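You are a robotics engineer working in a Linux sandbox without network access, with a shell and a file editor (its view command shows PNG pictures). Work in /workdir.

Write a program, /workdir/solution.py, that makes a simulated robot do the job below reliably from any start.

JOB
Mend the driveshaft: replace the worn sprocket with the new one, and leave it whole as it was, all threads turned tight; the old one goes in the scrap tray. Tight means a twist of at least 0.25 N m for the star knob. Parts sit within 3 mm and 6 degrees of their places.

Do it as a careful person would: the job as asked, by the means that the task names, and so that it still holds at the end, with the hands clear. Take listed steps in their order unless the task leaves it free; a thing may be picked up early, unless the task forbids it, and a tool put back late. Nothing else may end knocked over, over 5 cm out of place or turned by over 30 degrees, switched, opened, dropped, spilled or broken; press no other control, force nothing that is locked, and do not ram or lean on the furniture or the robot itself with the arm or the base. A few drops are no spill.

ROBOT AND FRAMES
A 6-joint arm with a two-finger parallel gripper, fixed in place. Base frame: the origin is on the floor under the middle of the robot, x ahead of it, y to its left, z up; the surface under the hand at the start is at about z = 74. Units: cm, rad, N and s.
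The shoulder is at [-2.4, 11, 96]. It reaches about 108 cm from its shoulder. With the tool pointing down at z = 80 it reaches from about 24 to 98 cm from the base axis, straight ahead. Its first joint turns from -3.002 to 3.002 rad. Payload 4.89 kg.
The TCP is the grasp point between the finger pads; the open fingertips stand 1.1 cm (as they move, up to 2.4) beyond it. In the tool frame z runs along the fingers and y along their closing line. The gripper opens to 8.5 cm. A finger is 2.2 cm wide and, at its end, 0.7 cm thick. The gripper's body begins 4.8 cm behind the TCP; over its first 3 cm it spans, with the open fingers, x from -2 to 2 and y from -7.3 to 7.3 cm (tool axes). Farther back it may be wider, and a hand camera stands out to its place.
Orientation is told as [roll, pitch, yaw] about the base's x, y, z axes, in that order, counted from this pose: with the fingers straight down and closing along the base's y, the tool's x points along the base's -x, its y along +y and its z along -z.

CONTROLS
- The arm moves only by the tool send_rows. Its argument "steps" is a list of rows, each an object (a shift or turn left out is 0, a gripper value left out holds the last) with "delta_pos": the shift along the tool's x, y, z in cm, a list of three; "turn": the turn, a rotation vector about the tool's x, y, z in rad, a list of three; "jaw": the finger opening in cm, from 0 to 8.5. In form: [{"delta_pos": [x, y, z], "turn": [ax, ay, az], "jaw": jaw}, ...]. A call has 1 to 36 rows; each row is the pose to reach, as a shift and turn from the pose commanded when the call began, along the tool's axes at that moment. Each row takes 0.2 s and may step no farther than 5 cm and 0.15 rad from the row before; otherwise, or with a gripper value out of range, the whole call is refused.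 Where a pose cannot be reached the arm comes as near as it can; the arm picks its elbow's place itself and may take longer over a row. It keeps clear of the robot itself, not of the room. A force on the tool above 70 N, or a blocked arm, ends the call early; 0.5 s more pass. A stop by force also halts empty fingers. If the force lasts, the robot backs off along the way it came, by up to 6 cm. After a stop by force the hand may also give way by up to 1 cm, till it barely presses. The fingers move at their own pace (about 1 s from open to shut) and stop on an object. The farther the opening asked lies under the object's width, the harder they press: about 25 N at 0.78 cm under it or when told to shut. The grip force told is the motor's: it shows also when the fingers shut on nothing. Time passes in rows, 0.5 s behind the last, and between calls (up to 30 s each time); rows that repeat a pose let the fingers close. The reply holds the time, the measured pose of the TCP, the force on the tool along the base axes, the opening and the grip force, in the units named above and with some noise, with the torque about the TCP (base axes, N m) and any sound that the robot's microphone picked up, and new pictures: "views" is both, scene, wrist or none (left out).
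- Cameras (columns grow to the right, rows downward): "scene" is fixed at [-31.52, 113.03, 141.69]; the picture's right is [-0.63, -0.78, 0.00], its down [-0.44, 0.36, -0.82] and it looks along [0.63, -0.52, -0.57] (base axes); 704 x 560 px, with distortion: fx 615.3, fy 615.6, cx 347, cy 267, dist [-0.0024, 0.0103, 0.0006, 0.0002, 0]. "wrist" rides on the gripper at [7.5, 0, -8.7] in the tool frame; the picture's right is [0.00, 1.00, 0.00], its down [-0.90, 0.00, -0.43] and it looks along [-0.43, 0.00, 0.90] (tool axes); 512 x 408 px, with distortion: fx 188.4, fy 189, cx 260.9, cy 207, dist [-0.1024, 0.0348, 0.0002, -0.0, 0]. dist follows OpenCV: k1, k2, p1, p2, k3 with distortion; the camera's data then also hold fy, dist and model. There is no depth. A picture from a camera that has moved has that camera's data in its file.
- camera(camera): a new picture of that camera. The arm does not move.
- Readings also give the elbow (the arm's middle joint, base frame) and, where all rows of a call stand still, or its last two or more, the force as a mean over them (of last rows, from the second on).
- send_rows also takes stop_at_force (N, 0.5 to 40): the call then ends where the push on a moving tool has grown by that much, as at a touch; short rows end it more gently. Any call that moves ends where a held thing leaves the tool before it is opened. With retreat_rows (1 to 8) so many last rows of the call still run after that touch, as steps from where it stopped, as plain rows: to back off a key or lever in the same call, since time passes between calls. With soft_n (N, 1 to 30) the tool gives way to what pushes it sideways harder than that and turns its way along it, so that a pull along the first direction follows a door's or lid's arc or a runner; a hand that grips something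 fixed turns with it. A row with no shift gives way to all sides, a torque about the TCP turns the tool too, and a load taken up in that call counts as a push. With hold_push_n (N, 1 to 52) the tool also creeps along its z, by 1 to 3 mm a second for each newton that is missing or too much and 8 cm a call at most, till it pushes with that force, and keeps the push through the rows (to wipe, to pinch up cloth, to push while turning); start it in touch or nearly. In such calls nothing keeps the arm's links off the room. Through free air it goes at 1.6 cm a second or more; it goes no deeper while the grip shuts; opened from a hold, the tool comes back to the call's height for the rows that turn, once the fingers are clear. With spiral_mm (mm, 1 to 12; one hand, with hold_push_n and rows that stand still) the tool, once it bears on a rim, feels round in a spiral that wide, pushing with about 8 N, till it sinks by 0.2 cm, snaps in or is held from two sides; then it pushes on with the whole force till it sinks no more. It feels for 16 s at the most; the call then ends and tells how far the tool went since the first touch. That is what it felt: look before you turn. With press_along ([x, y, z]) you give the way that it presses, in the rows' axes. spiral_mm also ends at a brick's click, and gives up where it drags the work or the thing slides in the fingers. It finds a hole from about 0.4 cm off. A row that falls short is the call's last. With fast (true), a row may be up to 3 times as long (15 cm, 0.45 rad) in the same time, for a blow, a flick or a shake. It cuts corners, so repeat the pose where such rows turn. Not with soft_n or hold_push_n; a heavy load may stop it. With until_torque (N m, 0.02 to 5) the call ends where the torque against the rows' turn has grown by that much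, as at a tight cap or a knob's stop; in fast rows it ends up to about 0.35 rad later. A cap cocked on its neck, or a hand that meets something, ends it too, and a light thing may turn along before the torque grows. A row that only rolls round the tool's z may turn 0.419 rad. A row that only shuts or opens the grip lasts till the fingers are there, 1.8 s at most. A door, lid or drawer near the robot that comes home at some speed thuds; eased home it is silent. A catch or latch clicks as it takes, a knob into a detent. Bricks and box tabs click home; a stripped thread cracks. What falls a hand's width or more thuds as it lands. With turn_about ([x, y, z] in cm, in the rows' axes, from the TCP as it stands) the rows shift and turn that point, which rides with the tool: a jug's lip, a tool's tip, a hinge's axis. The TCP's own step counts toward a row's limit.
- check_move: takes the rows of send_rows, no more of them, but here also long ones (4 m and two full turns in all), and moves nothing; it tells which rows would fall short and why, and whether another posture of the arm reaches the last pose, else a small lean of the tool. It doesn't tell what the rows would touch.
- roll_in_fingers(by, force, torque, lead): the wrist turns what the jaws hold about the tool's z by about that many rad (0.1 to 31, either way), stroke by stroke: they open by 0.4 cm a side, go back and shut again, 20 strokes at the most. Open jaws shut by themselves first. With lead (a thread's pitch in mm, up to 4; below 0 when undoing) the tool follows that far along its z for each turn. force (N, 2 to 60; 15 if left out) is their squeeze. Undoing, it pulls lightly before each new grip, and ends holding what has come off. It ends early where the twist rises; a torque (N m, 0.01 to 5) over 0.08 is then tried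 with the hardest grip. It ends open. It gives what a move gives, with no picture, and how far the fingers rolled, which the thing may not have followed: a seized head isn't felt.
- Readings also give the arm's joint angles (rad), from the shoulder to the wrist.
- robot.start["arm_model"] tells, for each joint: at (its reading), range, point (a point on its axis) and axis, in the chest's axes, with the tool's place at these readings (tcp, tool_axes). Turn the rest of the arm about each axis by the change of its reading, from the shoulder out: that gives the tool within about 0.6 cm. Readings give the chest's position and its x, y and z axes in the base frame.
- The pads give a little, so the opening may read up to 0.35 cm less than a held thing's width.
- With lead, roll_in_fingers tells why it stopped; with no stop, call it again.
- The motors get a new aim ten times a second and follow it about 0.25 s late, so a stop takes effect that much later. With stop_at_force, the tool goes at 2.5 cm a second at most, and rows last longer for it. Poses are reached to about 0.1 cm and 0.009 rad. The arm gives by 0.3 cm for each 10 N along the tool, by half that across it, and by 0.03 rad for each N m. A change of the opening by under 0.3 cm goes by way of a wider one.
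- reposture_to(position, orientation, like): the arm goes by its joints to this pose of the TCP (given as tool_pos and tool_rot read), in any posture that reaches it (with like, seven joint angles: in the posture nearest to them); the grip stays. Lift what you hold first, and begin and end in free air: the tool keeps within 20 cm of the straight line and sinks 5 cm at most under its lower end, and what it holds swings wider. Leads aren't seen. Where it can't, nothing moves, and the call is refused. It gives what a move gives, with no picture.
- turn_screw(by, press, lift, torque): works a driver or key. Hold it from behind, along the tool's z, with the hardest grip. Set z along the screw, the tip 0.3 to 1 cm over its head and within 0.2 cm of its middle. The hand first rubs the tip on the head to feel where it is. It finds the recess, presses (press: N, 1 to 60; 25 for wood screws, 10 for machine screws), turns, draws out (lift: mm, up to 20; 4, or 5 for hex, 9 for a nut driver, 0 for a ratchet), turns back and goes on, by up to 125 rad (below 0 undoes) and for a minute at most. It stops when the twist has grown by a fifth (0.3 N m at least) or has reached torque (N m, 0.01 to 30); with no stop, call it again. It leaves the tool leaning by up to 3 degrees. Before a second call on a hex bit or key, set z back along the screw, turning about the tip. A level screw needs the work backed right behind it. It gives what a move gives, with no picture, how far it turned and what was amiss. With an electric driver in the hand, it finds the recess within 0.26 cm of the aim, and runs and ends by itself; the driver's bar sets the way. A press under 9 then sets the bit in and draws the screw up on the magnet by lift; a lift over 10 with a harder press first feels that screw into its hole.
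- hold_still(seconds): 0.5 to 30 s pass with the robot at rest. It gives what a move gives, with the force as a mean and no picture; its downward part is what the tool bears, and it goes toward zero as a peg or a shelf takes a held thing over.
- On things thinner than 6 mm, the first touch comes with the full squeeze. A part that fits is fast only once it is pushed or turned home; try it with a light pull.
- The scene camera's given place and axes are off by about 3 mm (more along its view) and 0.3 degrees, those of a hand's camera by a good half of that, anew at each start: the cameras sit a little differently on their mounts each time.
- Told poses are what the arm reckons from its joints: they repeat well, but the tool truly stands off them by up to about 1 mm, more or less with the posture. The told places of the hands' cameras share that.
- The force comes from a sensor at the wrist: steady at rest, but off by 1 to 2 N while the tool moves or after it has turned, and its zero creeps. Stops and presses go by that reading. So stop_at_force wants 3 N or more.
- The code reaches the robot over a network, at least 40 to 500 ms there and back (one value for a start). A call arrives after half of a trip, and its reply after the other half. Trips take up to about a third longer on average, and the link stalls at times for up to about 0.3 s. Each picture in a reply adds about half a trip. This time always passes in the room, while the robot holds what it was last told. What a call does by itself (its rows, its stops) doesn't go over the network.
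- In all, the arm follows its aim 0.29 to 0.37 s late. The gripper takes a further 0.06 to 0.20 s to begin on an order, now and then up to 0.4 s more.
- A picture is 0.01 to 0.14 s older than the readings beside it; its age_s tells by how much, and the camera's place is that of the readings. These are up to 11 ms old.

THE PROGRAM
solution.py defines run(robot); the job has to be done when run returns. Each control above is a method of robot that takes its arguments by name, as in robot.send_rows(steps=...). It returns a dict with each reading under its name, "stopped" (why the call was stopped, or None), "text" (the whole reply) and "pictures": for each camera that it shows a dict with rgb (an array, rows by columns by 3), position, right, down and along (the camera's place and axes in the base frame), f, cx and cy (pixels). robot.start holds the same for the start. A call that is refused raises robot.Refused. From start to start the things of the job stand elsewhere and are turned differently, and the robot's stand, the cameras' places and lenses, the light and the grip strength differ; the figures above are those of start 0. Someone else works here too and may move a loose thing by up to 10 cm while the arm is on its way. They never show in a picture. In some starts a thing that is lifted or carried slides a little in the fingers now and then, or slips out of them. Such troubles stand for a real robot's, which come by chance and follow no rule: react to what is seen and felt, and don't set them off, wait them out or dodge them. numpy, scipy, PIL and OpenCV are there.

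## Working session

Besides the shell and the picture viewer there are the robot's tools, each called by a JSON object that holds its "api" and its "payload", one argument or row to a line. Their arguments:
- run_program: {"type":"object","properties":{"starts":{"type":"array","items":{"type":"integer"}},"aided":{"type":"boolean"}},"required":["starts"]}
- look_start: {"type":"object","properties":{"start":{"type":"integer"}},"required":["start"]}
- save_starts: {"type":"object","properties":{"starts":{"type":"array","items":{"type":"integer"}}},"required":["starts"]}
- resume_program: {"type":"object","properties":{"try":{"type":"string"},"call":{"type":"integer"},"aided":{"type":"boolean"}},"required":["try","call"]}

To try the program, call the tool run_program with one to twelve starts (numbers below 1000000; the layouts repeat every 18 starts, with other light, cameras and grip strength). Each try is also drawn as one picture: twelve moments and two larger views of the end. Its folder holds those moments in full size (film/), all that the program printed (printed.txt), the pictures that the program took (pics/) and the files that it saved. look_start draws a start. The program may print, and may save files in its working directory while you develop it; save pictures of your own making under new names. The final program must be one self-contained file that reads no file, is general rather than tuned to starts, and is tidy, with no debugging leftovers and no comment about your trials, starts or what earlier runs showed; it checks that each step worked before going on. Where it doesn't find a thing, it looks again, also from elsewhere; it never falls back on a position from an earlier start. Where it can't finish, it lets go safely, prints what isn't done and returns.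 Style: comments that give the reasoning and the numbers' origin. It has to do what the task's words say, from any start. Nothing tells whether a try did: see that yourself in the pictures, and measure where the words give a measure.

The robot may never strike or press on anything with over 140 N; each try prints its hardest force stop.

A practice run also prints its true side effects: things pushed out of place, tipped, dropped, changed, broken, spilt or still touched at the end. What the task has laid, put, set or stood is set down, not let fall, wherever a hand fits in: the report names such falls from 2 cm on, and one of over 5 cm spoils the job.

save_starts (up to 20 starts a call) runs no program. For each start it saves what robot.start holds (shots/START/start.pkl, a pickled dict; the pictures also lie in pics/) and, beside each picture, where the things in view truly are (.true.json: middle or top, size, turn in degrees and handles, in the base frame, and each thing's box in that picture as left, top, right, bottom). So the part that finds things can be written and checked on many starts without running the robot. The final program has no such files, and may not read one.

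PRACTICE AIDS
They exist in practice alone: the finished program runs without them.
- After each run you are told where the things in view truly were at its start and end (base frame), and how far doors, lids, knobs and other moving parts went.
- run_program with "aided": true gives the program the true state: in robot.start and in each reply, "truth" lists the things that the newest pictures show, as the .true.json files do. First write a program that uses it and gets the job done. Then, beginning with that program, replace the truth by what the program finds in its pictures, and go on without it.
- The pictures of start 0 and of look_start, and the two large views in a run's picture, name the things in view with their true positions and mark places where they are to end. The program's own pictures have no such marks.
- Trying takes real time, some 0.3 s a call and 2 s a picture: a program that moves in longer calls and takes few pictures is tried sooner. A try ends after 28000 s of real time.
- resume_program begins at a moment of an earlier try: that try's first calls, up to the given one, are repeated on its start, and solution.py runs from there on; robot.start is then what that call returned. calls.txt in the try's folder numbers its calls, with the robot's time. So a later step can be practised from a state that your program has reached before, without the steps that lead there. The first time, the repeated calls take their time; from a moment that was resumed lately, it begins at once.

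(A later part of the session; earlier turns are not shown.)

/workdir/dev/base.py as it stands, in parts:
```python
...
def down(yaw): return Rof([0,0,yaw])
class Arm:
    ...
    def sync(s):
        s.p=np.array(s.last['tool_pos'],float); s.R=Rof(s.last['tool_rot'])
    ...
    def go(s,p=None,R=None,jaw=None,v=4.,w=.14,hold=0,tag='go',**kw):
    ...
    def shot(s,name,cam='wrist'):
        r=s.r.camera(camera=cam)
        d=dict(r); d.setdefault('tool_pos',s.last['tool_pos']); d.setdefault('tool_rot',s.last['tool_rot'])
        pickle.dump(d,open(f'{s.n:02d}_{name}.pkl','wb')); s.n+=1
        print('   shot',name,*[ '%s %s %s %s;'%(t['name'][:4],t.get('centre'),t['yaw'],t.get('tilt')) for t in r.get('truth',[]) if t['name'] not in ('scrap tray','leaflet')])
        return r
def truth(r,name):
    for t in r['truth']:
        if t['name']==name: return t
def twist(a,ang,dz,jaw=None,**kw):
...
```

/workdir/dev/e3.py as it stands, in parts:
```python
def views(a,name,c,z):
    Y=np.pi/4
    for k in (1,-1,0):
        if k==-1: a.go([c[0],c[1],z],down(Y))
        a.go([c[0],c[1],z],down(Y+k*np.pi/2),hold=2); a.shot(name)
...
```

View /tmp/a.png

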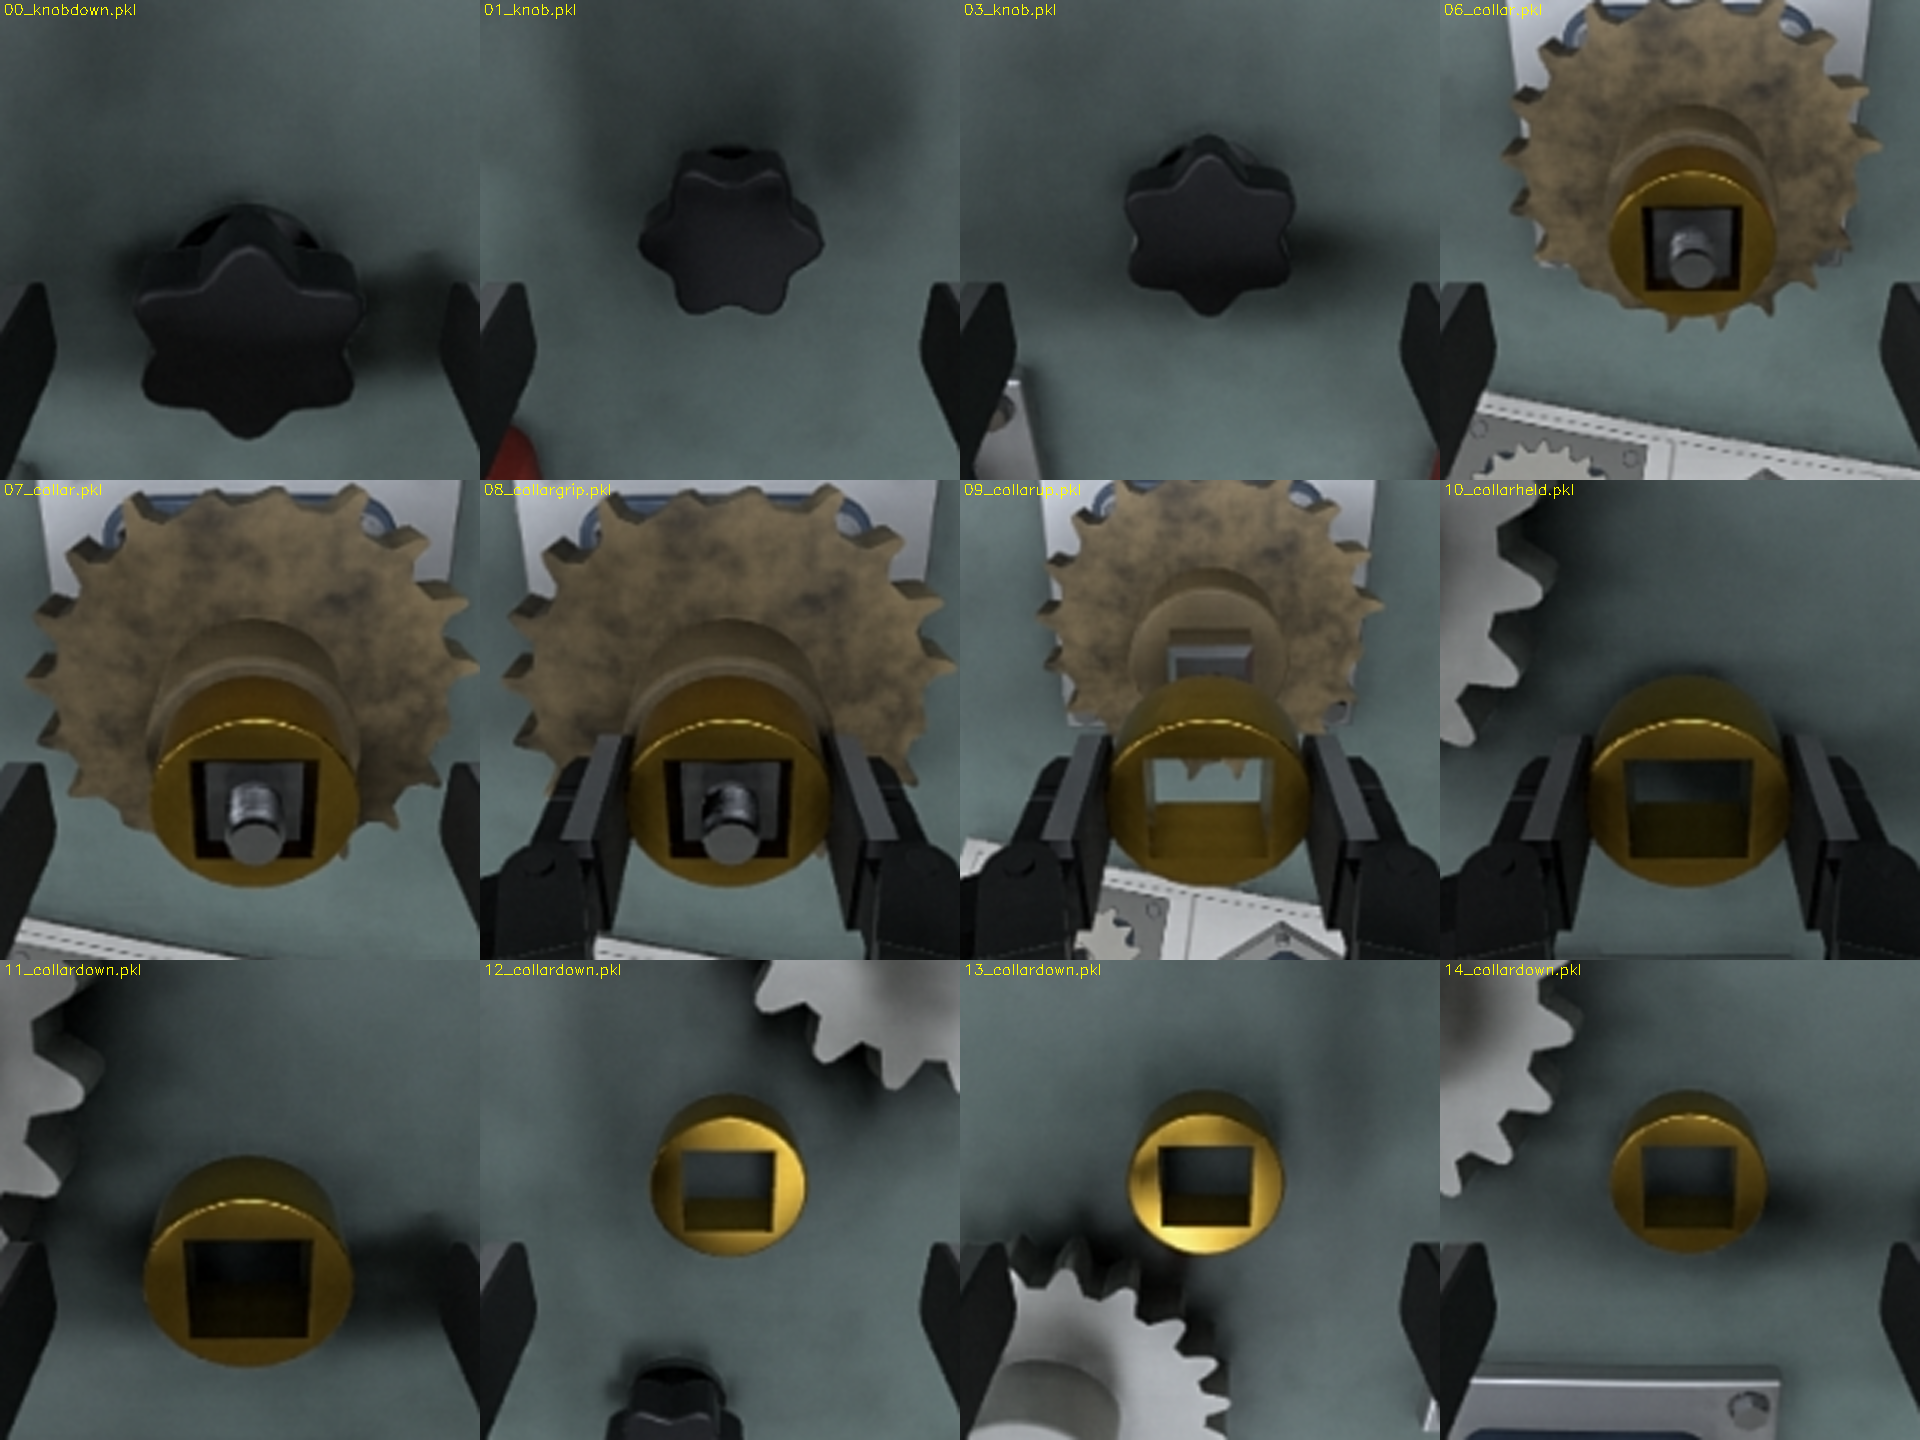

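View /tmp/b.png

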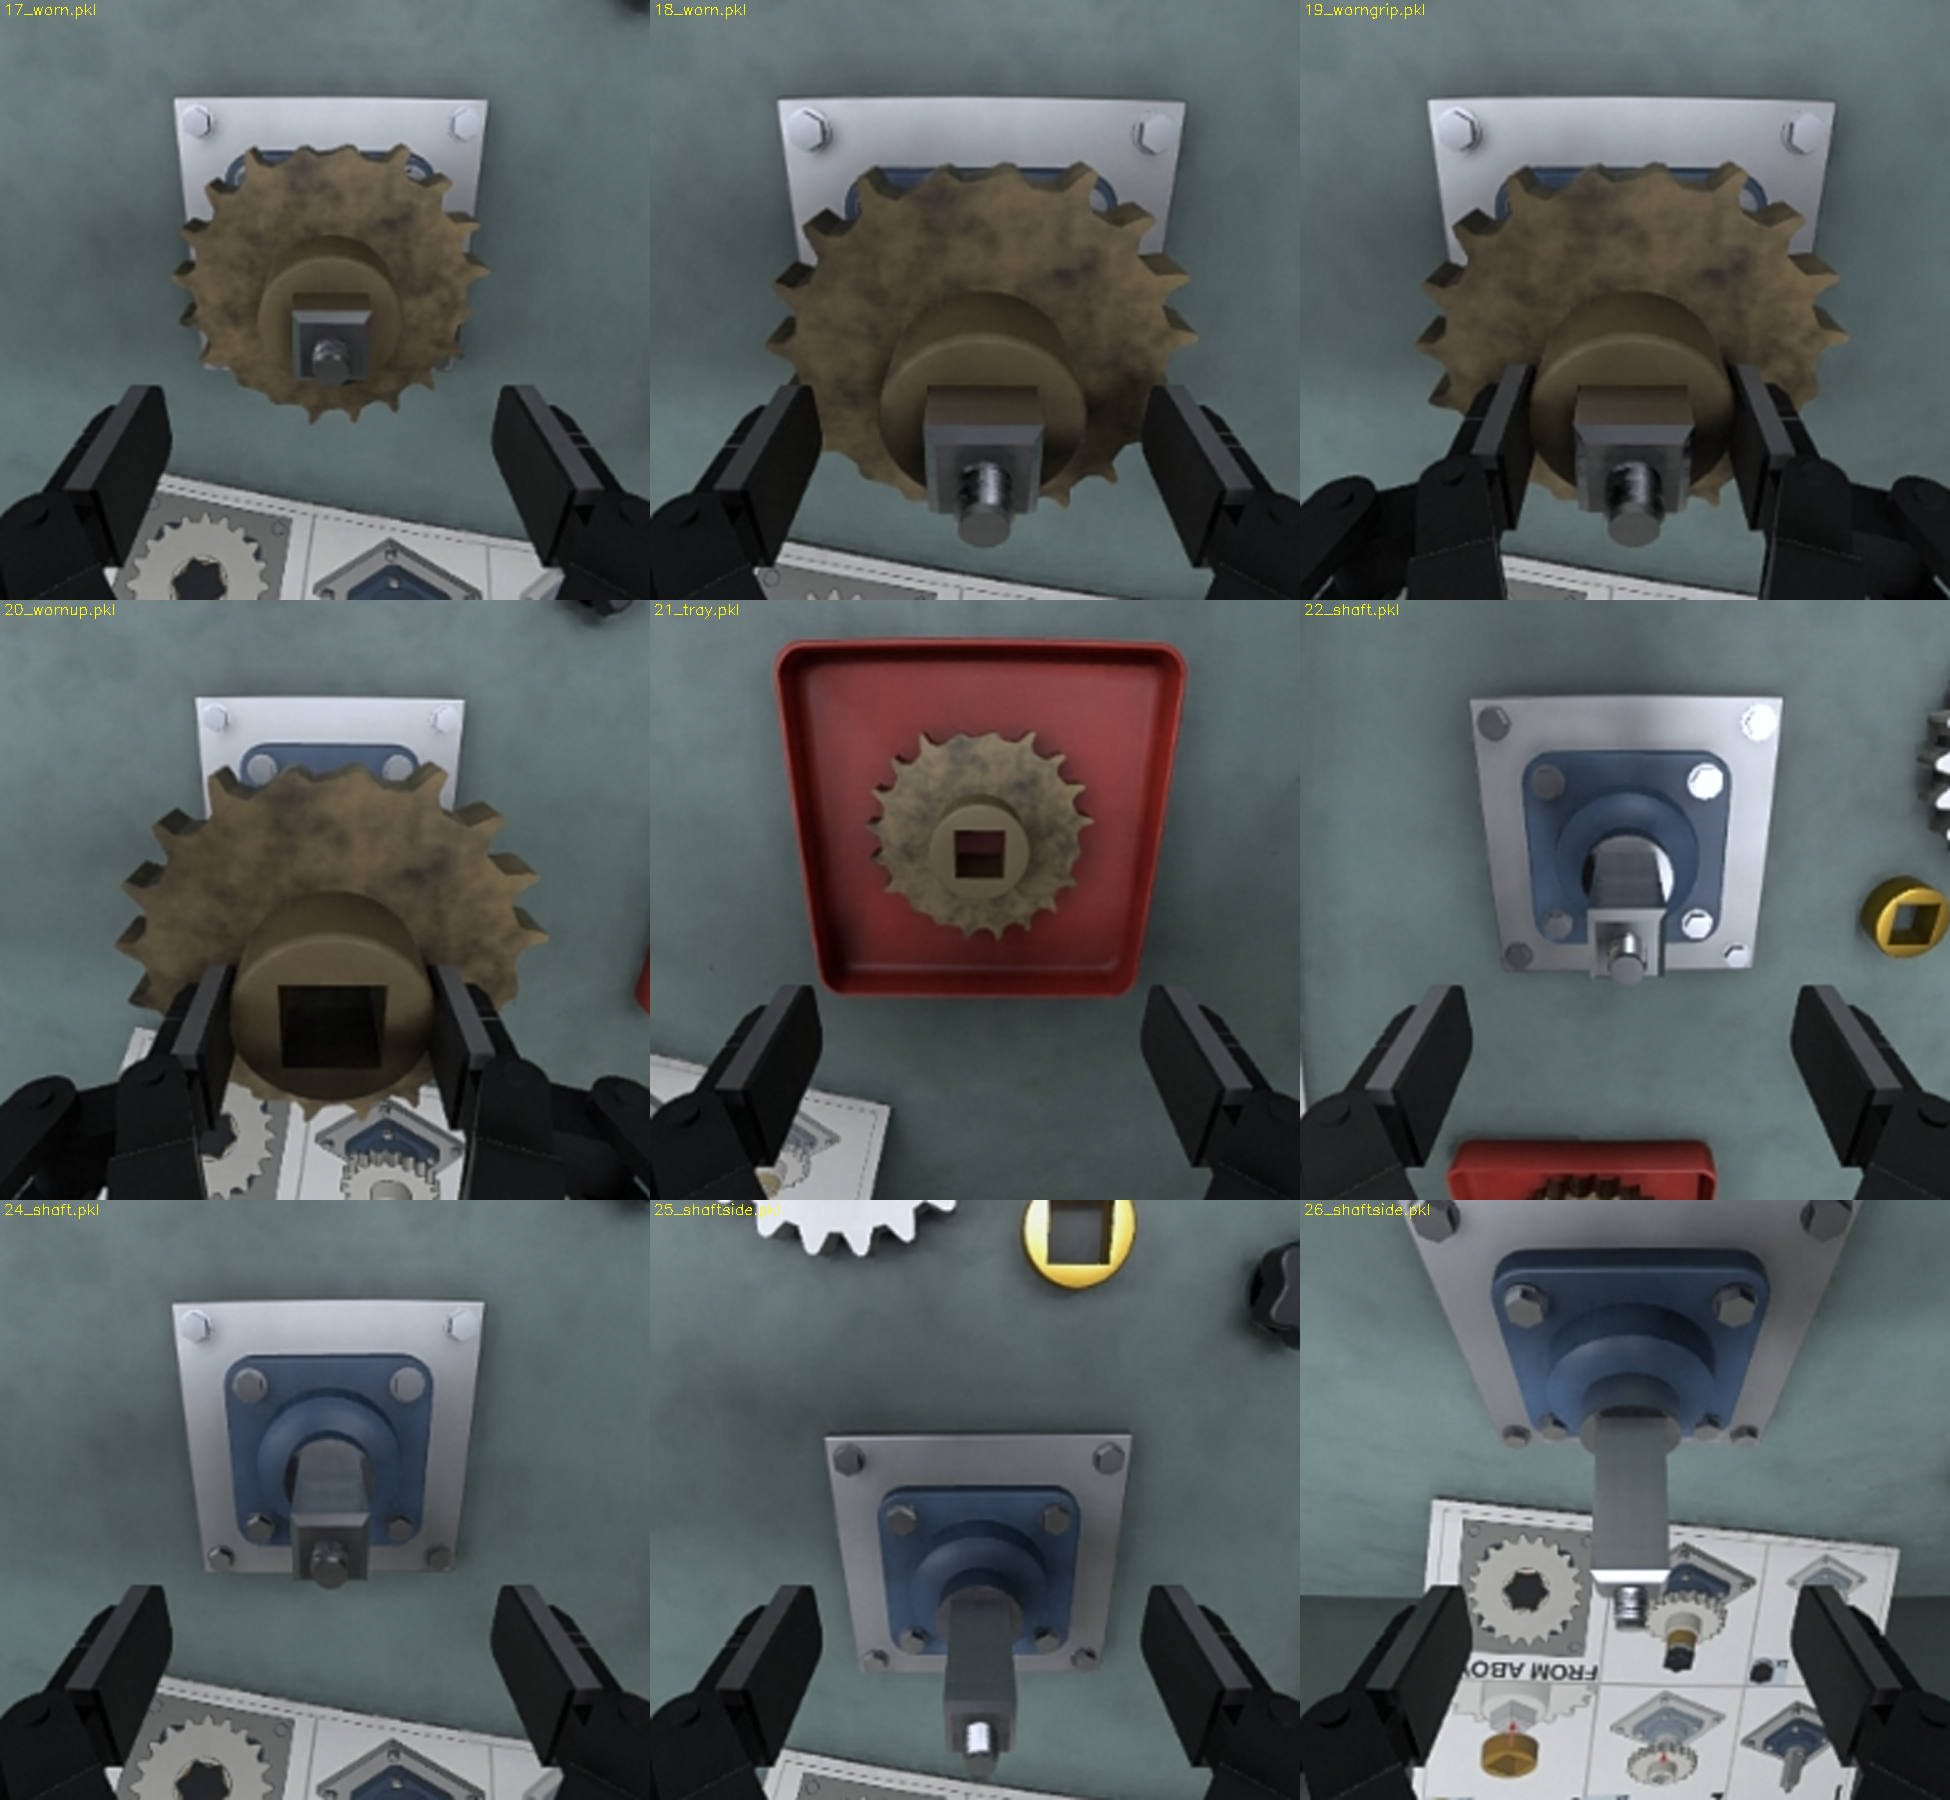

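```bash
cd /workdir; cat > dev/rect.py <<'EOF'
import pickle,glob,numpy as np,cv2
def load(pat):
    d=pickle.load(open(sorted(glob.glob('/workdir/runs/'+pat))[0],'rb')); p=list(d['pictures'].values())[0]; p['d']=d; return p
def proj(p,P):
    Q=(P-p['position'])@np.array([p['right'],p['down'],p['along']]).T
    x,y=Q[...,0]/Q[...,2],Q[...,1]/Q[...,2]; k1,k2,p1,p2,k3=p['dist']; r=x*x+y*y; g=1+r*(k1+r*(k2+r*k3))
    return np.stack([p['cx']+p['f']*(x*g+2*p1*x*y+p2*(r+2*x*x)),p['cy']+p['fy']*(y*g+p1*(r+2*y*y)+2*p2*x*y)],-1)
def rect(p,c,yaw,half,n=600,gam=.6):
    t=(np.arange(n)+.5-n/2)*2*half/n; X,Y=np.meshgrid(t,-t); a=np.radians(yaw)
    P=np.stack([c[0]+X*np.cos(a)-Y*np.sin(a),c[1]+X*np.sin(a)+Y*np.cos(a),X*0+c[2]],-1)
    uv=proj(p,P).astype('f4'); im=cv2.remap(p['rgb'],uv[...,0],uv[...,1],cv2.INTER_CUBIC)[:,:,::-1]
    im=(255*(im/255)**gam).astype('u1').copy()
    for i in range(-int(half),int(half)+1):
        for j in range(-int(half),int(half)+1):
            cv2.circle(im,(int(n/2+i*n/2/half),int(n/2+j*n/2/half)),1,(0,0,255) if i*j else (0,255,255),-1)
    return im
if __name__=='__main__':
  L=[rect(load('002*/00*pkl'),[36.5,43.2,78.4],131,3.5),rect(load('002*/00*pkl'),[36.5,43.2,76],131,7),rect(load('005*/03*pkl'),[19.34,60.44,76.9],105,3.5),
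   rect(load('005*/11*pkl'),[25.06,51.98,76],-45,3.5),rect(load('005*/24*pkl'),[39.24,60.46,74.8],-45,9),rect(load('005*/18*pkl'),[39.24,60.46,85.4],-45,3.5)]
  cv2.imwrite('/tmp/a.png',np.vstack([np.hstack(L[:3]),np.hstack(L[3:])]))
EOF
python3 dev/rect.py
```

```text
(no output)
```

View /tmp/a.png

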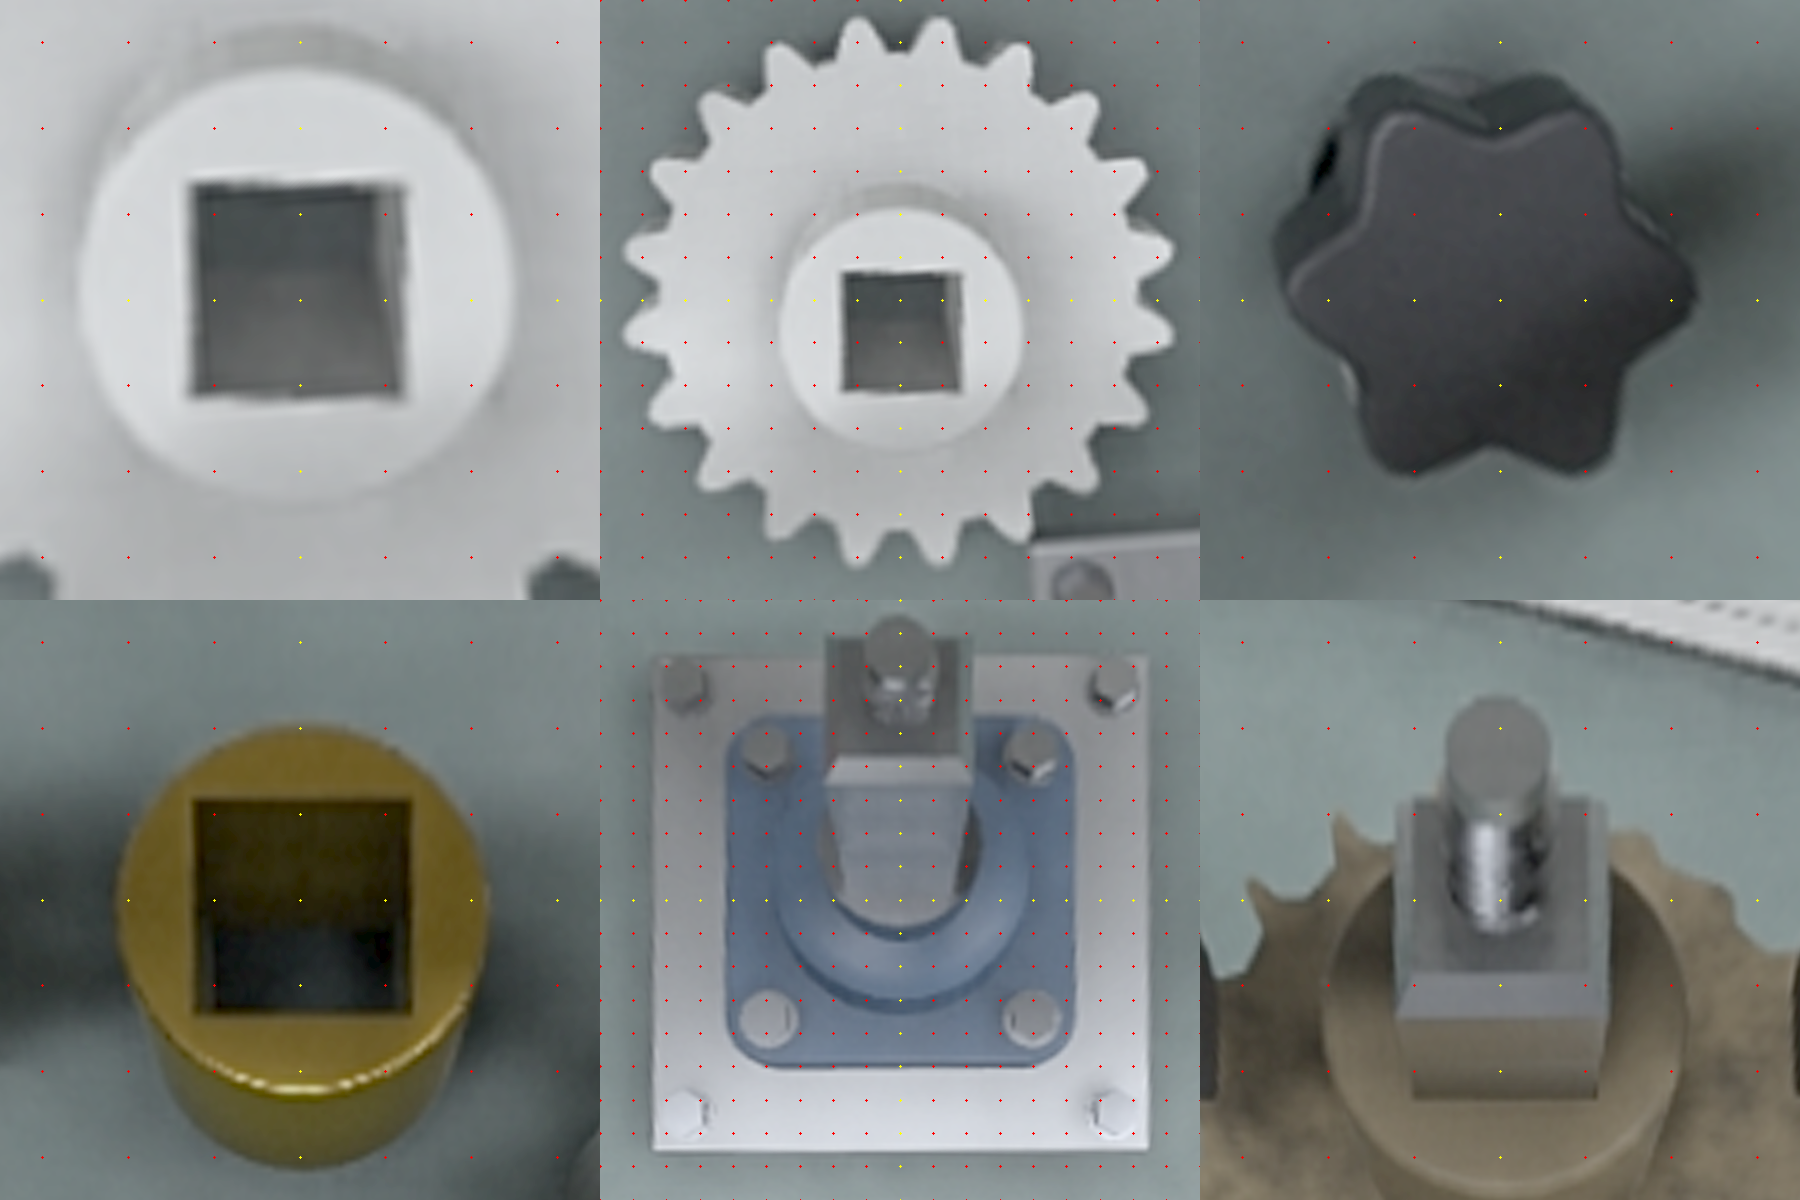

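```bash
cd /workdir; cat > dev/e4.py <<'EOF'
def to(a,p,R=None,**kw):
    R=a.R if R is None else R
    a.sync(); a.go(p,R,**kw); a.sync(); a.go(p,R,tag='fine')
def run(robot):
    a=Arm(robot); Y=np.pi/4
    c=np.array([39.25,60.46,0]); Z=np.array([0,0,1.])
    N=np.array([27.7,41.4,0])
    to(a,N+83*Z,down(np.radians(42))); r=a.shot('new'); t=truth(r,'new sprocket'); N[:2]=t['centre'][:2]
    views(a,'new',N,83)
    to(a,N+78.7*Z,down(np.radians(t['yaw']-90))); a.shot('newopen'); a.go(jaw=3,hold=3,tag='grip'); a.shot('newgrip')
    a.go(N+93*Z); a.shot('newheld'); to(a,c+92.5*Z+[.12,0,0],down(Y+.04)); a.shot('newover')
    a.go(a.p-9*Z,v=.25,stop_at_force=12,tag='ins'); a.shot('newon')
    a.go(jaw=8.5,hold=1); a.shot('newon'); a.go(c+92*Z);a.shot('newon')
    C=np.array([25.08,51.98,0]); a.go(C+92*Z); to(a,C+80*Z,down(Y)); r=a.shot('col'); t=truth(r,'spacer collar'); C[:2]=t['centre'][:2]
    to(a,C+76.65*Z); a.go(jaw=3,hold=3,tag='grip'); a.go(C+90.5*Z); to(a,c+90.5*Z+[0,.1,0],down(Y-.04)); a.shot('colover')
    a.go(a.p-4.6*Z,v=.2,stop_at_force=12,tag='ins'); a.shot('colon')
    a.go(jaw=8.5,hold=1); a.go(c+92*Z);a.shot('colon')
    K=np.array([19.34,60.44,0]); a.go(K+92*Z); to(a,K+80*Z,down(Y)); r=a.shot('knob'); t=truth(r,'star knob'); 
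    to(a,K+76.75*Z); a.go(jaw=3,hold=3,tag='grip'); a.go(K+90.5*Z); a.go(c+90.5*Z);a.shot('knobheld')
    S=np.radians(300)
    twist(a,S/2,0); to(a,c+90.5*Z,down(Y+S/2)); a.shot('knobover')
    a.go(a.p-1.5*Z,v=.08,stop_at_force=5,tag='ins'); a.shot('knobon')
    twist(a,-S,0,hold_push_n=6,until_torque=.4); a.sync(); a.shot('k')
    for i in range(8):
        a.go(hold=3,tag='rest')
        p=a.p.copy()
        if i<2:
            r=a.go(p+[0,0,.4],hold=4,tag='pull'); a.go(p)
        a.go(jaw=6.5,hold=1)
        twist(a,S,0)
        a.go(jaw=3.5,hold=3,tag='grip')
        r=twist(a,-S,-.175*300/360,until_torque=.2); a.shot('k')
        if r['stopped']: break
    a.go(hold=3,tag='rest')
    for i in range(12):
        twist(a,-.02,0); 
        if a.last['ft_torque'][2]>.8: break
    a.shot('k')
    a.go(jaw=6.5,hold=1);a.shot('k')
EOF
cat dev/base.py <(sed '/^def run/,$d' dev/e3.py) dev/e4.py > solution.py
```

```text
(no output)
```

{"api": "resume_program", "payload": {
  "try": "005_start0",
  "call": 153,
  "aided": true
}}

```text
start 0: the program ran to its end; ended at 548 s after 116 calls; force stops 0; side effects: none; picture: runs/006_start0/film.png
truly, at the start (base frame, cm): new sprocket middle [36.5, 43.2, 76.2], turned 131.0 degrees; spacer collar middle [39.2, 60.5, 84.9], turned -45.0 degrees; star knob middle [39.2, 60.5, 87.3], turned -45.0 degrees; worn sprocket middle [39.2, 60.5, 81.7], turned -45.0 degrees; scrap tray top [18.4, 86.3, 74.4], turned -45.0 degrees
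truly, at the end (base frame, cm): new sprocket middle [39.2, 60.5, 81.7], turned 136.0 degrees; spacer collar middle [39.2, 60.5, 84.9], turned -47.0 degrees; star knob middle [39.2, 60.5, 87.3], turned 100.0 degrees; worn sprocket middle [18.4, 86.3, 76.6], turned -45.0 degrees; scrap tray top [18.4, 86.3, 74.4], turned -45.0 degrees; leaflet middle [58.2, 83.9, 87.3], turned -60.0 degrees; scrap tray middle [18.4, 86.3, 75.5], turned -45.0 degrees
.85] F [-2.5, -1.2, 1.8] T [0.5, 0.15, -0.41] w 4.44 24.4 stopped in row 19: the torque grew by the amount asked; the commanded pose is now the measured one 
   shot k new  [39.2, 60.5, 81.7] 137.0 0; spac [39.2, 60.5, 84.9] -46.0 0; star [39.2, 60.5, 87.3] 109.0 0; worn [18.4, 86.3, 76.6] -45.0 0;
rest t533 cmd [39.27 60.52 88.51] p [39.27, 60.52, 88.51] r [0.0, -0.003, 0.866] F [-1.63, -0.69, 1.08] T [-0.15, -0.74, 0.0] w 4.44 24.4  
twist t534 cmd [39.27 60.52 88.51] p [39.27, 60.52, 88.51] r [0.0, -0.004, 0.857] F [0.0, -0.3, 1.0] T [-0.31, -0.43, 0.16] w 4.44 24.6  
twist t535 cmd [39.27 60.52 88.51] p [39.27, 60.52, 88.5] r [0.0, -0.002, 0.838] F [-0.3, -2.5, 1.6] T [0.01, -0.04, 0.11] w 4.44 25.2  
twist t536 cmd [39.27 60.52 88.51] p [39.27, 60.52, 88.49] r [0.0, -0.002, 0.818] F [-0.4, -0.5, 0.5] T [-0.28, -0.61, 0.28] w 4.44 24.5  
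twist t537 cmd [39.27 60.52 88.51] p [39.27, 60.52, 88.49] r [0.0, -0.002, 0.801] F [-0.3, -3.0, 2.2] T [0.03, 0.05, 0.07] w 4.44 24.4  
twist t538 cmd [39.27 60.52 88.51] p [39.27, 60.52, 88.48] r [0.0, -0.002, 0.784] F [-1.4, -2.7, 1.4] T [0.72, 0.05, 0.39] w 4.44 25.0  
twist t539 cmd [39.27 60.52 88.51] p [39.27, 60.52, 88.48] r [0.0, -0.001, 0.764] F [-0.9, -0.4, 0.7] T [0.38, -0.32, 0.51] w 4.49 25.1  
twist t540 cmd [39.27 60.52 88.51] p [39.27, 60.52, 88.47] r [0.0, 0.0, 0.743] F [-1.3, -0.2, 0.8] T [0.24, -0.43, 0.58] w 4.49 24.6  
twist t541 cmd [39.27 60.52 88.51] p [39.27, 60.52, 88.48] r [0.0, 0.0, 0.717] F [-0.8, -1.7, 0.9] T [-0.48, -0.3, 0.29] w 4.49 25.4  
twist t542 cmd [39.27 60.52 88.51] p [39.28, 60.52, 88.49] r [0.0, 0.0, 0.709] F [-0.3, 0.2, 0.5] T [0.01, -0.38, 0.66] w 4.49 24.7  
twist t543 cmd [39.27 60.52 88.51] p [39.28, 60.52, 88.49] r [0.0, 0.0, 0.691] F [-1.9, -3.0, 0.8] T [-0.39, -0.26, 0.39] w 4.49 24.5  
twist t544 cmd [39.27 60.52 88.51] p [39.28, 60.52, 88.5] r [0.0, -0.004, 0.67] F [-2.4, -4.3, 1.1] T [0.5, -0.22, 0.5] w 4.51 25.0  
twist t545 cmd [39.27 60.52 88.51] p [39.28, 60.52, 88.51] r [0.0, -0.002, 0.653] F [-0.8, -0.8, 1.5] T [0.48, -0.23, 0.85] w 4.51 24.3  
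   shot k new  [39.2, 60.5, 81.7] 136.0 0; spac [39.2, 60.5, 84.9] -47.0 0; star [39.2, 60.5, 87.3] 100.0 0; worn [18.4, 86.3, 76.6] -45.0 0;
go t547 cmd [39.27 60.52 88.51] p [39.28, 60.51, 88.51] r [0.0, -0.002, 0.623] F [-1.22, -2.09, 0.38] T [0.33, -0.17, -0.09] w 6.48 0.0  
   shot k new  [39.2, 60.5, 81.7] 136.0 0; spac [39.2, 60.5, 84.9] -47.0 0; star [39.2, 60.5, 87.3] 100.0 0; worn [18.4, 86.3, 76.6] -45.0 0;
```

```bash
cd /workdir; grep -v -E '^(go)' runs/006*/printed.txt | sed 's/worn \[.*//; s/the commanded pose now.*got//' | cut -c1-300
```

```text
fine t320 cmd [27.7 41.4 83. ] p [27.78, 41.43, 82.96] r [-0.003, 0.005, 0.728] F [0.8, -0.2, -0.3] T [0.0, 0.11, -0.02] w 8.47 0.1  
   shot new new  [27.7, 41.4, 76.2] 132.0 0; spac [25.1, 52.0, 75.0] -45.0 0; star [19.3, 60.4, 75.4] 105.0 0; 
   shot new new  [27.7, 41.4, 76.2] 132.0 0; spac [25.1, 52.0, 75.0] -45.0 0; star [19.3, 60.4, 75.4] 105.0 0; 
   shot new new  [27.7, 41.4, 76.2] 132.0 0; spac [25.1, 52.0, 75.0] -45.0 0; star [19.3, 60.4, 75.4] 105.0 0; 
   shot new new  [27.7, 41.4, 76.2] 132.0 0; spac [25.1, 52.0, 75.0] -45.0 0; star [19.3, 60.4, 75.4] 105.0 0; 
fine t336 cmd [27.7 41.4 78.7] p [27.77, 41.39, 78.74] r [0.007, -0.003, 0.737] F [0.2, -0.3, 0.0] T [0.04, 0.03, -0.01] w 8.47 0.1  
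   shot newopen new  [27.7, 41.4, 76.2] 132.0 0; spac [25.1, 52.0, 75.0] -45.0 0; star [19.3, 60.4, 75.4] 105.0 0; 
grip t338 cmd [27.7 41.4 78.7] p [27.77, 41.39, 78.7] r [0.007, -0.003, 0.737] F [0.29, -0.22, 0.19] T [-0.1, 0.07, -0.01] w 5.11 24.8  
   shot newgrip new  [27.8, 41.4, 76.2] 132.0 0; spac [25.1, 52.0, 75.0] -45.0 0; star [19.3, 60.4, 75.4] 105.0 0; 
   shot newheld new  [27.7, 41.4, 90.5] 132.0 0; spac [25.1, 52.0, 75.0] -45.0 0; star [19.3, 60.4, 75.4] 105.0 0; 
fine t342 cmd [39.37 60.46 92.5 ] p [39.34, 60.43, 92.47] r [0.002, -0.002, 0.822] F [0.6, -0.4, -2.7] T [0.06, 0.08, -0.02] w 5.11 25.3  
   shot newover new  [39.3, 60.4, 90.0] 137.0 0; spac [25.1, 52.0, 75.0] -45.0 0; star [19.3, 60.4, 75.4] 105.0 0; 
ins t351 cmd [39.37 60.46 83.5 ] p [39.27, 60.47, 84.2] r [0.007, -0.002, 0.82] F [-0.6, 1.0, -1.7] T [0.0, -0.01, 0.01] w 5.11 24.6 stopped in row 36: the force on the tool changed by as much as was asked;  
   shot newon new  [39.2, 60.5, 81.7] 137.0 0; spac [25.1, 52.0, 75.0] -45.0 0; star [19.3, 60.4, 75.4] 105.0 0; 
   shot newon new  [39.2, 60.5, 81.7] 137.0 0; spac [25.1, 52.0, 75.0] -45.0 0; star [19.3, 60.4, 75.4] 105.0 0; 
   shot newon new  [39.2, 60.5, 81.7] 137.0 0; spac [25.1, 52.0, 75.0] -45.0 0; star [19.3, 60.4, 75.4] 105.0 0; 
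fine t358 cmd [25.08 51.98 80.  ] p [25.06, 51.99, 79.95] r [-0.002, -0.002, 0.789] F [0.2, 0.5, 0.0] T [-0.07, 0.04, 0.02] w 8.47 0.1  
   shot col new  [39.2, 60.5, 81.7] 137.0 0; spac [25.1, 52.0, 75.0] -45.0 0; star [19.3, 60.4, 75.4] 105.0 0; 
fine t360 cmd [25.1  52.   76.65] p [25.15, 51.95, 76.68] r [0.005, 0.007, 0.789] F [-0.3, -0.2, 0.2] T [0.02, -0.03, 0.01] w 8.47 0.1  
grip t362 cmd [25.1  52.   76.65] p [25.14, 51.95, 76.68] r [0.005, 0.005, 0.789] F [0.11, -0.11, 0.41] T [0.0, 0.09, 0.01] w 4.37 24.5  
fine t366 cmd [39.25 60.56 90.5 ] p [39.26, 60.57, 90.58] r [0.005, -0.003, 0.745] F [0.5, 0.1, -1.1] T [-0.02, 0.08, 0.01] w 4.37 24.9  
   shot colover new  [39.2, 60.5, 81.7] 137.0 0; spac [39.2, 60.6, 88.9] -47.0 0; star [19.3, 60.4, 75.4] 105.0 0; 
ins t372 cmd [39.25 60.56 85.9 ] p [39.27, 60.51, 86.54] r [0.003, -0.009, 0.749] F [-0.3, -0.6, 0.1] T [0.02, -0.03, 0.02] w 4.37 25.0 stopped in row 23: the force on the tool changed by as much as was asked;  
   shot colon new  [39.2, 60.5, 81.7] 137.0 0; spac [39.2, 60.5, 84.9] -46.0 0; star [19.3, 60.4, 75.4] 105.0 0; 
   shot colon new  [39.2, 60.5, 81.7] 137.0 0; spac [39.2, 60.5, 84.9] -46.0 0; star [19.3, 60.4, 75.4] 105.0 0; 
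fine t379 cmd [19.34 60.44 80.  ] p [19.34, 60.47, 80.0] r [0.0, -0.003, 0.785] F [-0.1, 0.2, 0.3] T [-0.03, 0.01, 0.01] w 8.47 0.0  
   shot knob new  [39.2, 60.5, 81.7] 137.0 0; spac [39.2, 60.5, 84.9] -46.0 0; star [19.3, 60.4, 75.4] 105.0 0; 
fine t381 cmd [19.34 60.44 76.75] p [19.34, 60.5, 76.76] r [0.0, -0.002, 0.785] F [-0.5, -0.1, 0.4] T [0.02, -0.05, 0.0] w 8.47 0.0  
grip t383 cmd [19.34 60.44 76.75] p [19.34, 60.5, 76.77] r [0.0, -0.004, 0.785] F [-0.32, -0.17, 0.58] T [0.05, -0.08, 0.0] w 4.44 24.6  
   shot knobheld new  [39.2, 60.5, 81.7] 137.0 0; spac [39.2, 60.5, 84.9] -46.0 0; star [39.2, 60.4, 89.2] 105.0 0; 
twist t391 cmd [39.25 60.46 90.5 ] p [39.27, 60.52, 90.5] r [-0.004, -0.002, -2.876] F [0.7, 1.1, -1.8] T [-0.13, 0.13, 0.09] w 4.44 24.6  
fine t392 cmd [39.25 60.46 90.5 ] p [39.19, 60.44, 90.48] r [-0.004, -0.002, -2.887] F [1.4, 1.4, -1.7] T [-0.19, 0.24, 0.09] w 4.44 25.3  
   shot knobover new  [39.2, 60.5, 81.7] 137.0 0; spac [39.2, 60.5, 84.9] -46.0 0; star [39.3, 60.4, 89.2] -105.0 0; 
ins t396 cmd [39.25 60.46 89.  ] p [39.17, 60.46, 89.59] r [-0.004, -0.002, -2.885] F [-0.8, 0.4, 0.3] T [-0.03, -0.06, 0.0] w 4.44 24.8 stopped in row 15: the force on the tool changed by as much as was asked;  
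   shot knobon new  [39.2, 60.5, 81.7] 137.0 0; spac [39.2, 60.5, 84.9] -46.0 0; star [39.2, 60.5, 88.3] -105.0 0; 
twist t404 cmd [39.17 60.46 89.59] p [39.21, 60.4, 89.47] r [0.0, -0.002, -1.838] F [-4.0, -3.8, 5.6] T [0.48, -0.53, -0.19] w 4.44 25.2  
   shot k new  [39.2, 60.5, 81.7] 137.0 0; spac [39.2, 60.5, 84.9] -46.0 0; star [39.2, 60.5, 88.1] -45.0 0; 
rest t406 cmd [39.21 60.4  89.47] p [39.21, 60.4, 89.47] r [0.0, -0.002, -1.838] F [-4.08, -3.92, 5.67] T [0.49, -0.57, -0.2] w 4.44 24.9  
pull t408 cmd [39.21 60.4  89.87] p [39.21, 60.4, 89.48] r [0.0, -0.002, -1.836] F [-3.21, -3.46, -4.43] T [0.55, -0.51, -0.28] w 4.44 24.5  
twist t418 cmd [39.21 60.4  89.47] p [39.22, 60.41, 89.33] r [0.0, -0.003, -2.885] F [-0.1, -0.8, 0.1] T [0.11, -0.01, 0.0] w 6.53 0.1  
grip t420 cmd [39.21 60.4  89.47] p [39.21, 60.46, 89.36] r [-0.002, -0.004, -2.883] F [-0.58, 1.33, 0.28] T [0.07, -0.02, 0.0] w 4.44 19.5  
twist t428 cmd [39.21 60.4  89.32] p [39.23, 60.45, 89.22] r [0.0, -0.002, -1.838] F [-2.9, -3.2, 3.2] T [0.43, -0.44, -0.22] w 4.44 19.8  
   shot k new  [39.2, 60.5, 81.7] 137.0 0; spac [39.2, 60.5, 84.9] -46.0 0; star [39.2, 60.5, 88.0] 15.0 0; 
rest t429 cmd [39.21 60.4  89.32] p [39.23, 60.45, 89.22] r [0.0, -0.002, -1.838] F [-3.02, -3.06, 3.23] T [0.43, -0.44, -0.26] w 4.44 19.6  
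pull t431 cmd [39.21 60.4  89.72] p [39.23, 60.45, 89.23] r [0.0, -0.002, -1.838] F [-2.62, -2.66, -7.02] T [0.43, -0.52, -0.26] w 4.44 19.9  
twist t441 cmd [39.21 60.4  89.32] p [39.2, 60.41, 89.18] r [0.0, 0.0, -2.885] F [0.2, 0.3, 0.3] T [-0.05, 0.02, 0.0] w 6.53 0.1  
grip t444 cmd [39.21 60.4  89.32] p [39.19, 60.46, 89.2] r [-0.002, 0.0, -2.887] F [-0.14, 1.43, 0.77] T [0.04, 0.05, 0.0] w 4.44 20.1  
twist t451 cmd [39.21 60.4  89.18] p [39.23, 60.44, 89.03] r [-0.002, 0.0, -1.841] F [-3.8, -3.3, 3.0] T [0.44, -0.56, -0.21] w 4.44 24.4  
   shot k new  [39.2, 60.5, 81.7] 137.0 0; spac [39.2, 60.5, 84.9] -46.0 0; star [39.2, 60.5, 87.8] 75.0 0; 
rest t453 cmd [39.21 60.4  89.18] p [39.23, 60.44, 89.03] r [-0.002, 0.0, -1.84] F [-3.81, -3.12, 2.71] T [0.4, -0.56, -0.26] w 4.44 24.7  
twist t462 cmd [39.21 60.4  89.18] p [39.22, 60.42, 89.05] r [0.003, -0.002, -2.887] F [0.0, 0.6, 0.1] T [-0.09, 0.01, 0.01] w 6.53 0.1  
grip t464 cmd [39.21 60.4  89.18] p [39.21, 60.47, 89.07] r [-0.005, -0.007, -2.887] F [-0.67, 2.22, 0.34] T [-0.06, 0.04, 0.0] w 4.44 20.1  
twist t472 cmd [39.21 60.4  89.03] p [39.23, 60.47, 88.93] r [0.0, -0.002, -1.838] F [-3.6, -3.4, 5.4] T [0.49, -0.49, -0.2] w 4.44 20.1  
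   shot k new  [39.2, 60.5, 81.7] 137.0 0; spac [39.2, 60.5, 84.9] -46.0 0; star [39.2, 60.5, 87.7] 135.0 0; 
rest t474 cmd [39.21 60.4  89.03] p [39.23, 60.47, 88.93] r [0.0, -0.002, -1.841] F [-3.14, -3.54, 5.48] T [0.54, -0.5, -0.2] w 4.44 20.5  
twist t483 cmd [39.21 60.4  89.03] p [39.23, 60.39, 88.9] r [0.002, -0.002, -2.88] F [0.5, -0.5, -0.7] T [0.09, 0.08, 0.01] w 6.55 0.0  
grip t485 cmd [39.21 60.4  89.03] p [39.2, 60.46, 88.9] r [0.0, -0.002, -2.881] F [0.25, 0.58, -0.02] T [0.08, 0.06, 0.01] w 4.44 24.2  
twist t493 cmd [39.21 60.4  88.89] p [39.24, 60.43, 88.78] r [0.002, -0.001, -1.84] F [-2.0, -3.0, 2.7] T [0.51, -0.16, -0.28] w 4.44 24.6  
   shot k new  [39.2, 60.5, 81.7] 137.0 0; spac [39.2, 60.5, 84.9] -46.0 0; star [39.2, 60.5, 87.6] -166.0 0; 
rest t495 cmd [39.21 60.4  88.89] p [39.24, 60.43, 88.77] r [0.0, -0.002, -1.838] F [-3.83, -3.57, 3.2] T [0.23, -1.06, -0.23] w 4.44 24.5  
twist t504 cmd [39.21 60.4  88.89] p [39.21, 60.38, 88.74] r [0.0, -0.002, -2.882] F [0.1, 0.1, 0.5] T [-0.02, 0.02, 0.0] w 6.53 0.1  
grip t506 cmd [39.21 60.4  88.89] p [39.19, 60.44, 88.78] r [-0.001, -0.002, -2.883] F [-0.55, 2.01, 0.71] T [-0.02, 0.07, -0.05] w 4.44 19.5  
twist t514 cmd [39.21 60.4  88.74] p [39.24, 60.42, 88.61] r [0.0, 0.0, -1.836] F [-3.6, -4.2, 3.1] T [0.34, -0.8, -0.25] w 4.44 19.8  
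   shot k new  [39.2, 60.5, 81.7] 137.0 0; spac [39.2, 60.5, 84.9] -46.0 0; star [39.2, 60.5, 87.4] -105.0 0; 
rest t516 cmd [39.21 60.4  88.74] p [39.24, 60.42, 88.61] r [-0.002, 0.0, -1.834] F [-3.86, -3.85, 2.92] T [0.5, -0.84, -0.26] w 4.44 19.7  
twist t525 cmd [39.21 60.4  88.74] p [39.23, 60.4, 88.56] r [0.0, -0.002, -2.885] F [-0.2, -0.2, -0.9] T [0.04, -0.03, 0.02] w 6.55 0.1  
grip t527 cmd [39.21 60.4  88.74] p [39.2, 60.45, 88.58] r [-0.003, -0.001, -2.884] F [-1.2, 1.26, 0.32] T [-0.11, -0.21, 0.06] w 4.44 24.2  
twist t532 cmd [39.21 60.4  88.6 ] p [39.27, 60.52, 88.51] r [0.0, -0.003, 0.85] F [-2.5, -1.2, 1.8] T [0.5, 0.15, -0.41] w 4.44 24.4 stopped in row 19: the torque grew by the amount asked; the commanded pose is now the measured one 
   shot k new  [39.2, 60.5, 81.7] 137.0 0; spac [39.2, 60.5, 84.9] -46.0 0; star [39.2, 60.5, 87.3] 109.0 0; 
rest t533 cmd [39.27 60.52 88.51] p [39.27, 60.52, 88.51] r [0.0, -0.003, 0.866] F [-1.63, -0.69, 1.08] T [-0.15, -0.74, 0.0] w 4.44 24.4  
twist t534 cmd [39.27 60.52 88.51] p [39.27, 60.52, 88.51] r [0.0, -0.004, 0.857] F [0.0, -0.3, 1.0] T [-0.31, -0.43, 0.16] w 4.44 24.6  
twist t535 cmd [39.27 60.52 88.51] p [39.27, 60.52, 88.5] r [0.0, -0.002, 0.838] F [-0.3, -2.5, 1.6] T [0.01, -0.04, 0.11] w 4.44 25.2  
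twist t536 cmd [39.27 60.52 88.51] p [39.27, 60.52, 88.49] r [0.0, -0.002, 0.818] F [-0.4, -0.5, 0.5] T [-0.28, -0.61, 0.28] w 4.44 24.5  
twist t537 cmd [39.27 60.52 88.51] p [39.27, 60.52, 88.49] r [0.0, -0.002, 0.801] F [-0.3, -3.0, 2.2] T [0.03, 0.05, 0.07] w 4.44 24.4  
twist t538 cmd [39.27 60.52 88.51] p [39.27, 60.52, 88.48] r [0.0, -0.002, 0.784] F [-1.4, -2.7, 1.4] T [0.72, 0.05, 0.39] w 4.44 25.0  
twist t539 cmd [39.27 60.52 88.51] p [39.27, 60.52, 88.48] r [0.0, -0.001, 0.764] F [-0.9, -0.4, 0.7] T [0.38, -0.32, 0.51] w 4.49 25.1  
twist t540 cmd [39.27 60.52 88.51] p [39.27, 60.52, 88.47] r [0.0, 0.0, 0.743] F [-1.3, -0.2, 0.8] T [0.24, -0.43, 0.58] w 4.49 24.6  
twist t541 cmd [39.27 60.52 88.51] p [39.27, 60.52, 88.48] r [0.0, 0.0, 0.717] F [-0.8, -1.7, 0.9] T [-0.48, -0.3, 0.29] w 4.49 25.4  
twist t542 cmd [39.27 60.52 88.51] p [39.28, 60.52, 88.49] r [0.0, 0.0, 0.709] F [-0.3, 0.2, 0.5] T [0.01, -0.38, 0.66] w 4.49 24.7  
twist t543 cmd [39.27 60.52 88.51] p [39.28, 60.52, 88.49] r [0.0, 0.0, 0.691] F [-1.9, -3.0, 0.8] T [-0.39, -0.26, 0.39] w 4.49 24.5  
twist t544 cmd [39.27 60.52 88.51] p [39.28, 60.52, 88.5] r [0.0, -0.004, 0.67] F [-2.4, -4.3, 1.1] T [0.5, -0.22, 0.5] w 4.51 25.0  
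twist t545 cmd [39.27 60.52 88.51] p [39.28, 60.52, 88.51] r [0.0, -0.002, 0.653] F [-0.8, -0.8, 1.5] T [0.48, -0.23, 0.85] w 4.51 24.3  
   shot k new  [39.2, 60.5, 81.7] 136.0 0; spac [39.2, 60.5, 84.9] -47.0 0; star [39.2, 60.5, 87.3] 100.0 0; 
   shot k new  [39.2, 60.5, 81.7] 136.0 0; spac [39.2, 60.5, 84.9] -47.0 0; star [39.2, 60.5, 87.3] 100.0 0; 
```

```bash
cd /workdir; tail -4 runs/006*/calls.txt; cat > dev/e5.py <<'EOF'
def avg(a,tag):
    T=[]
    for i in range(5):
        r=a.r.hold_still(seconds=.5); T.append(r['ft_torque'][2])
    print('AVG',tag,r['tool_rot'][2],r['width'],T,round(np.mean(T),3), r['text'].split('\n')[-1])
def run(robot):
    a=Arm(robot)
    twist(a,np.radians(40)-a.last['tool_rot'][2],0); avg(a,'open'); print(a.r.hold_still(seconds=1)['text'])
    a.go(jaw=3.5,hold=3,tag='grip'); avg(a,'grip')
    for i in range(9):
        twist(a,.04,0); avg(a,'undo'); a.shot('k')
    twist(a,.3,0); avg(a,'loose');a.shot('k')
    for i in range(16):
        twist(a,-.08,0); avg(a,'tight');a.shot('k')
    a.go(jaw=6.5,hold=1);a.shot('k'); avg(a,'open')
EOF
cat dev/base.py dev/e5.py > solution.py
```

```text
266 545.0 s send_rows
267 545.0 s camera
268 547.4 s send_rows
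269 547.5 s camera
```

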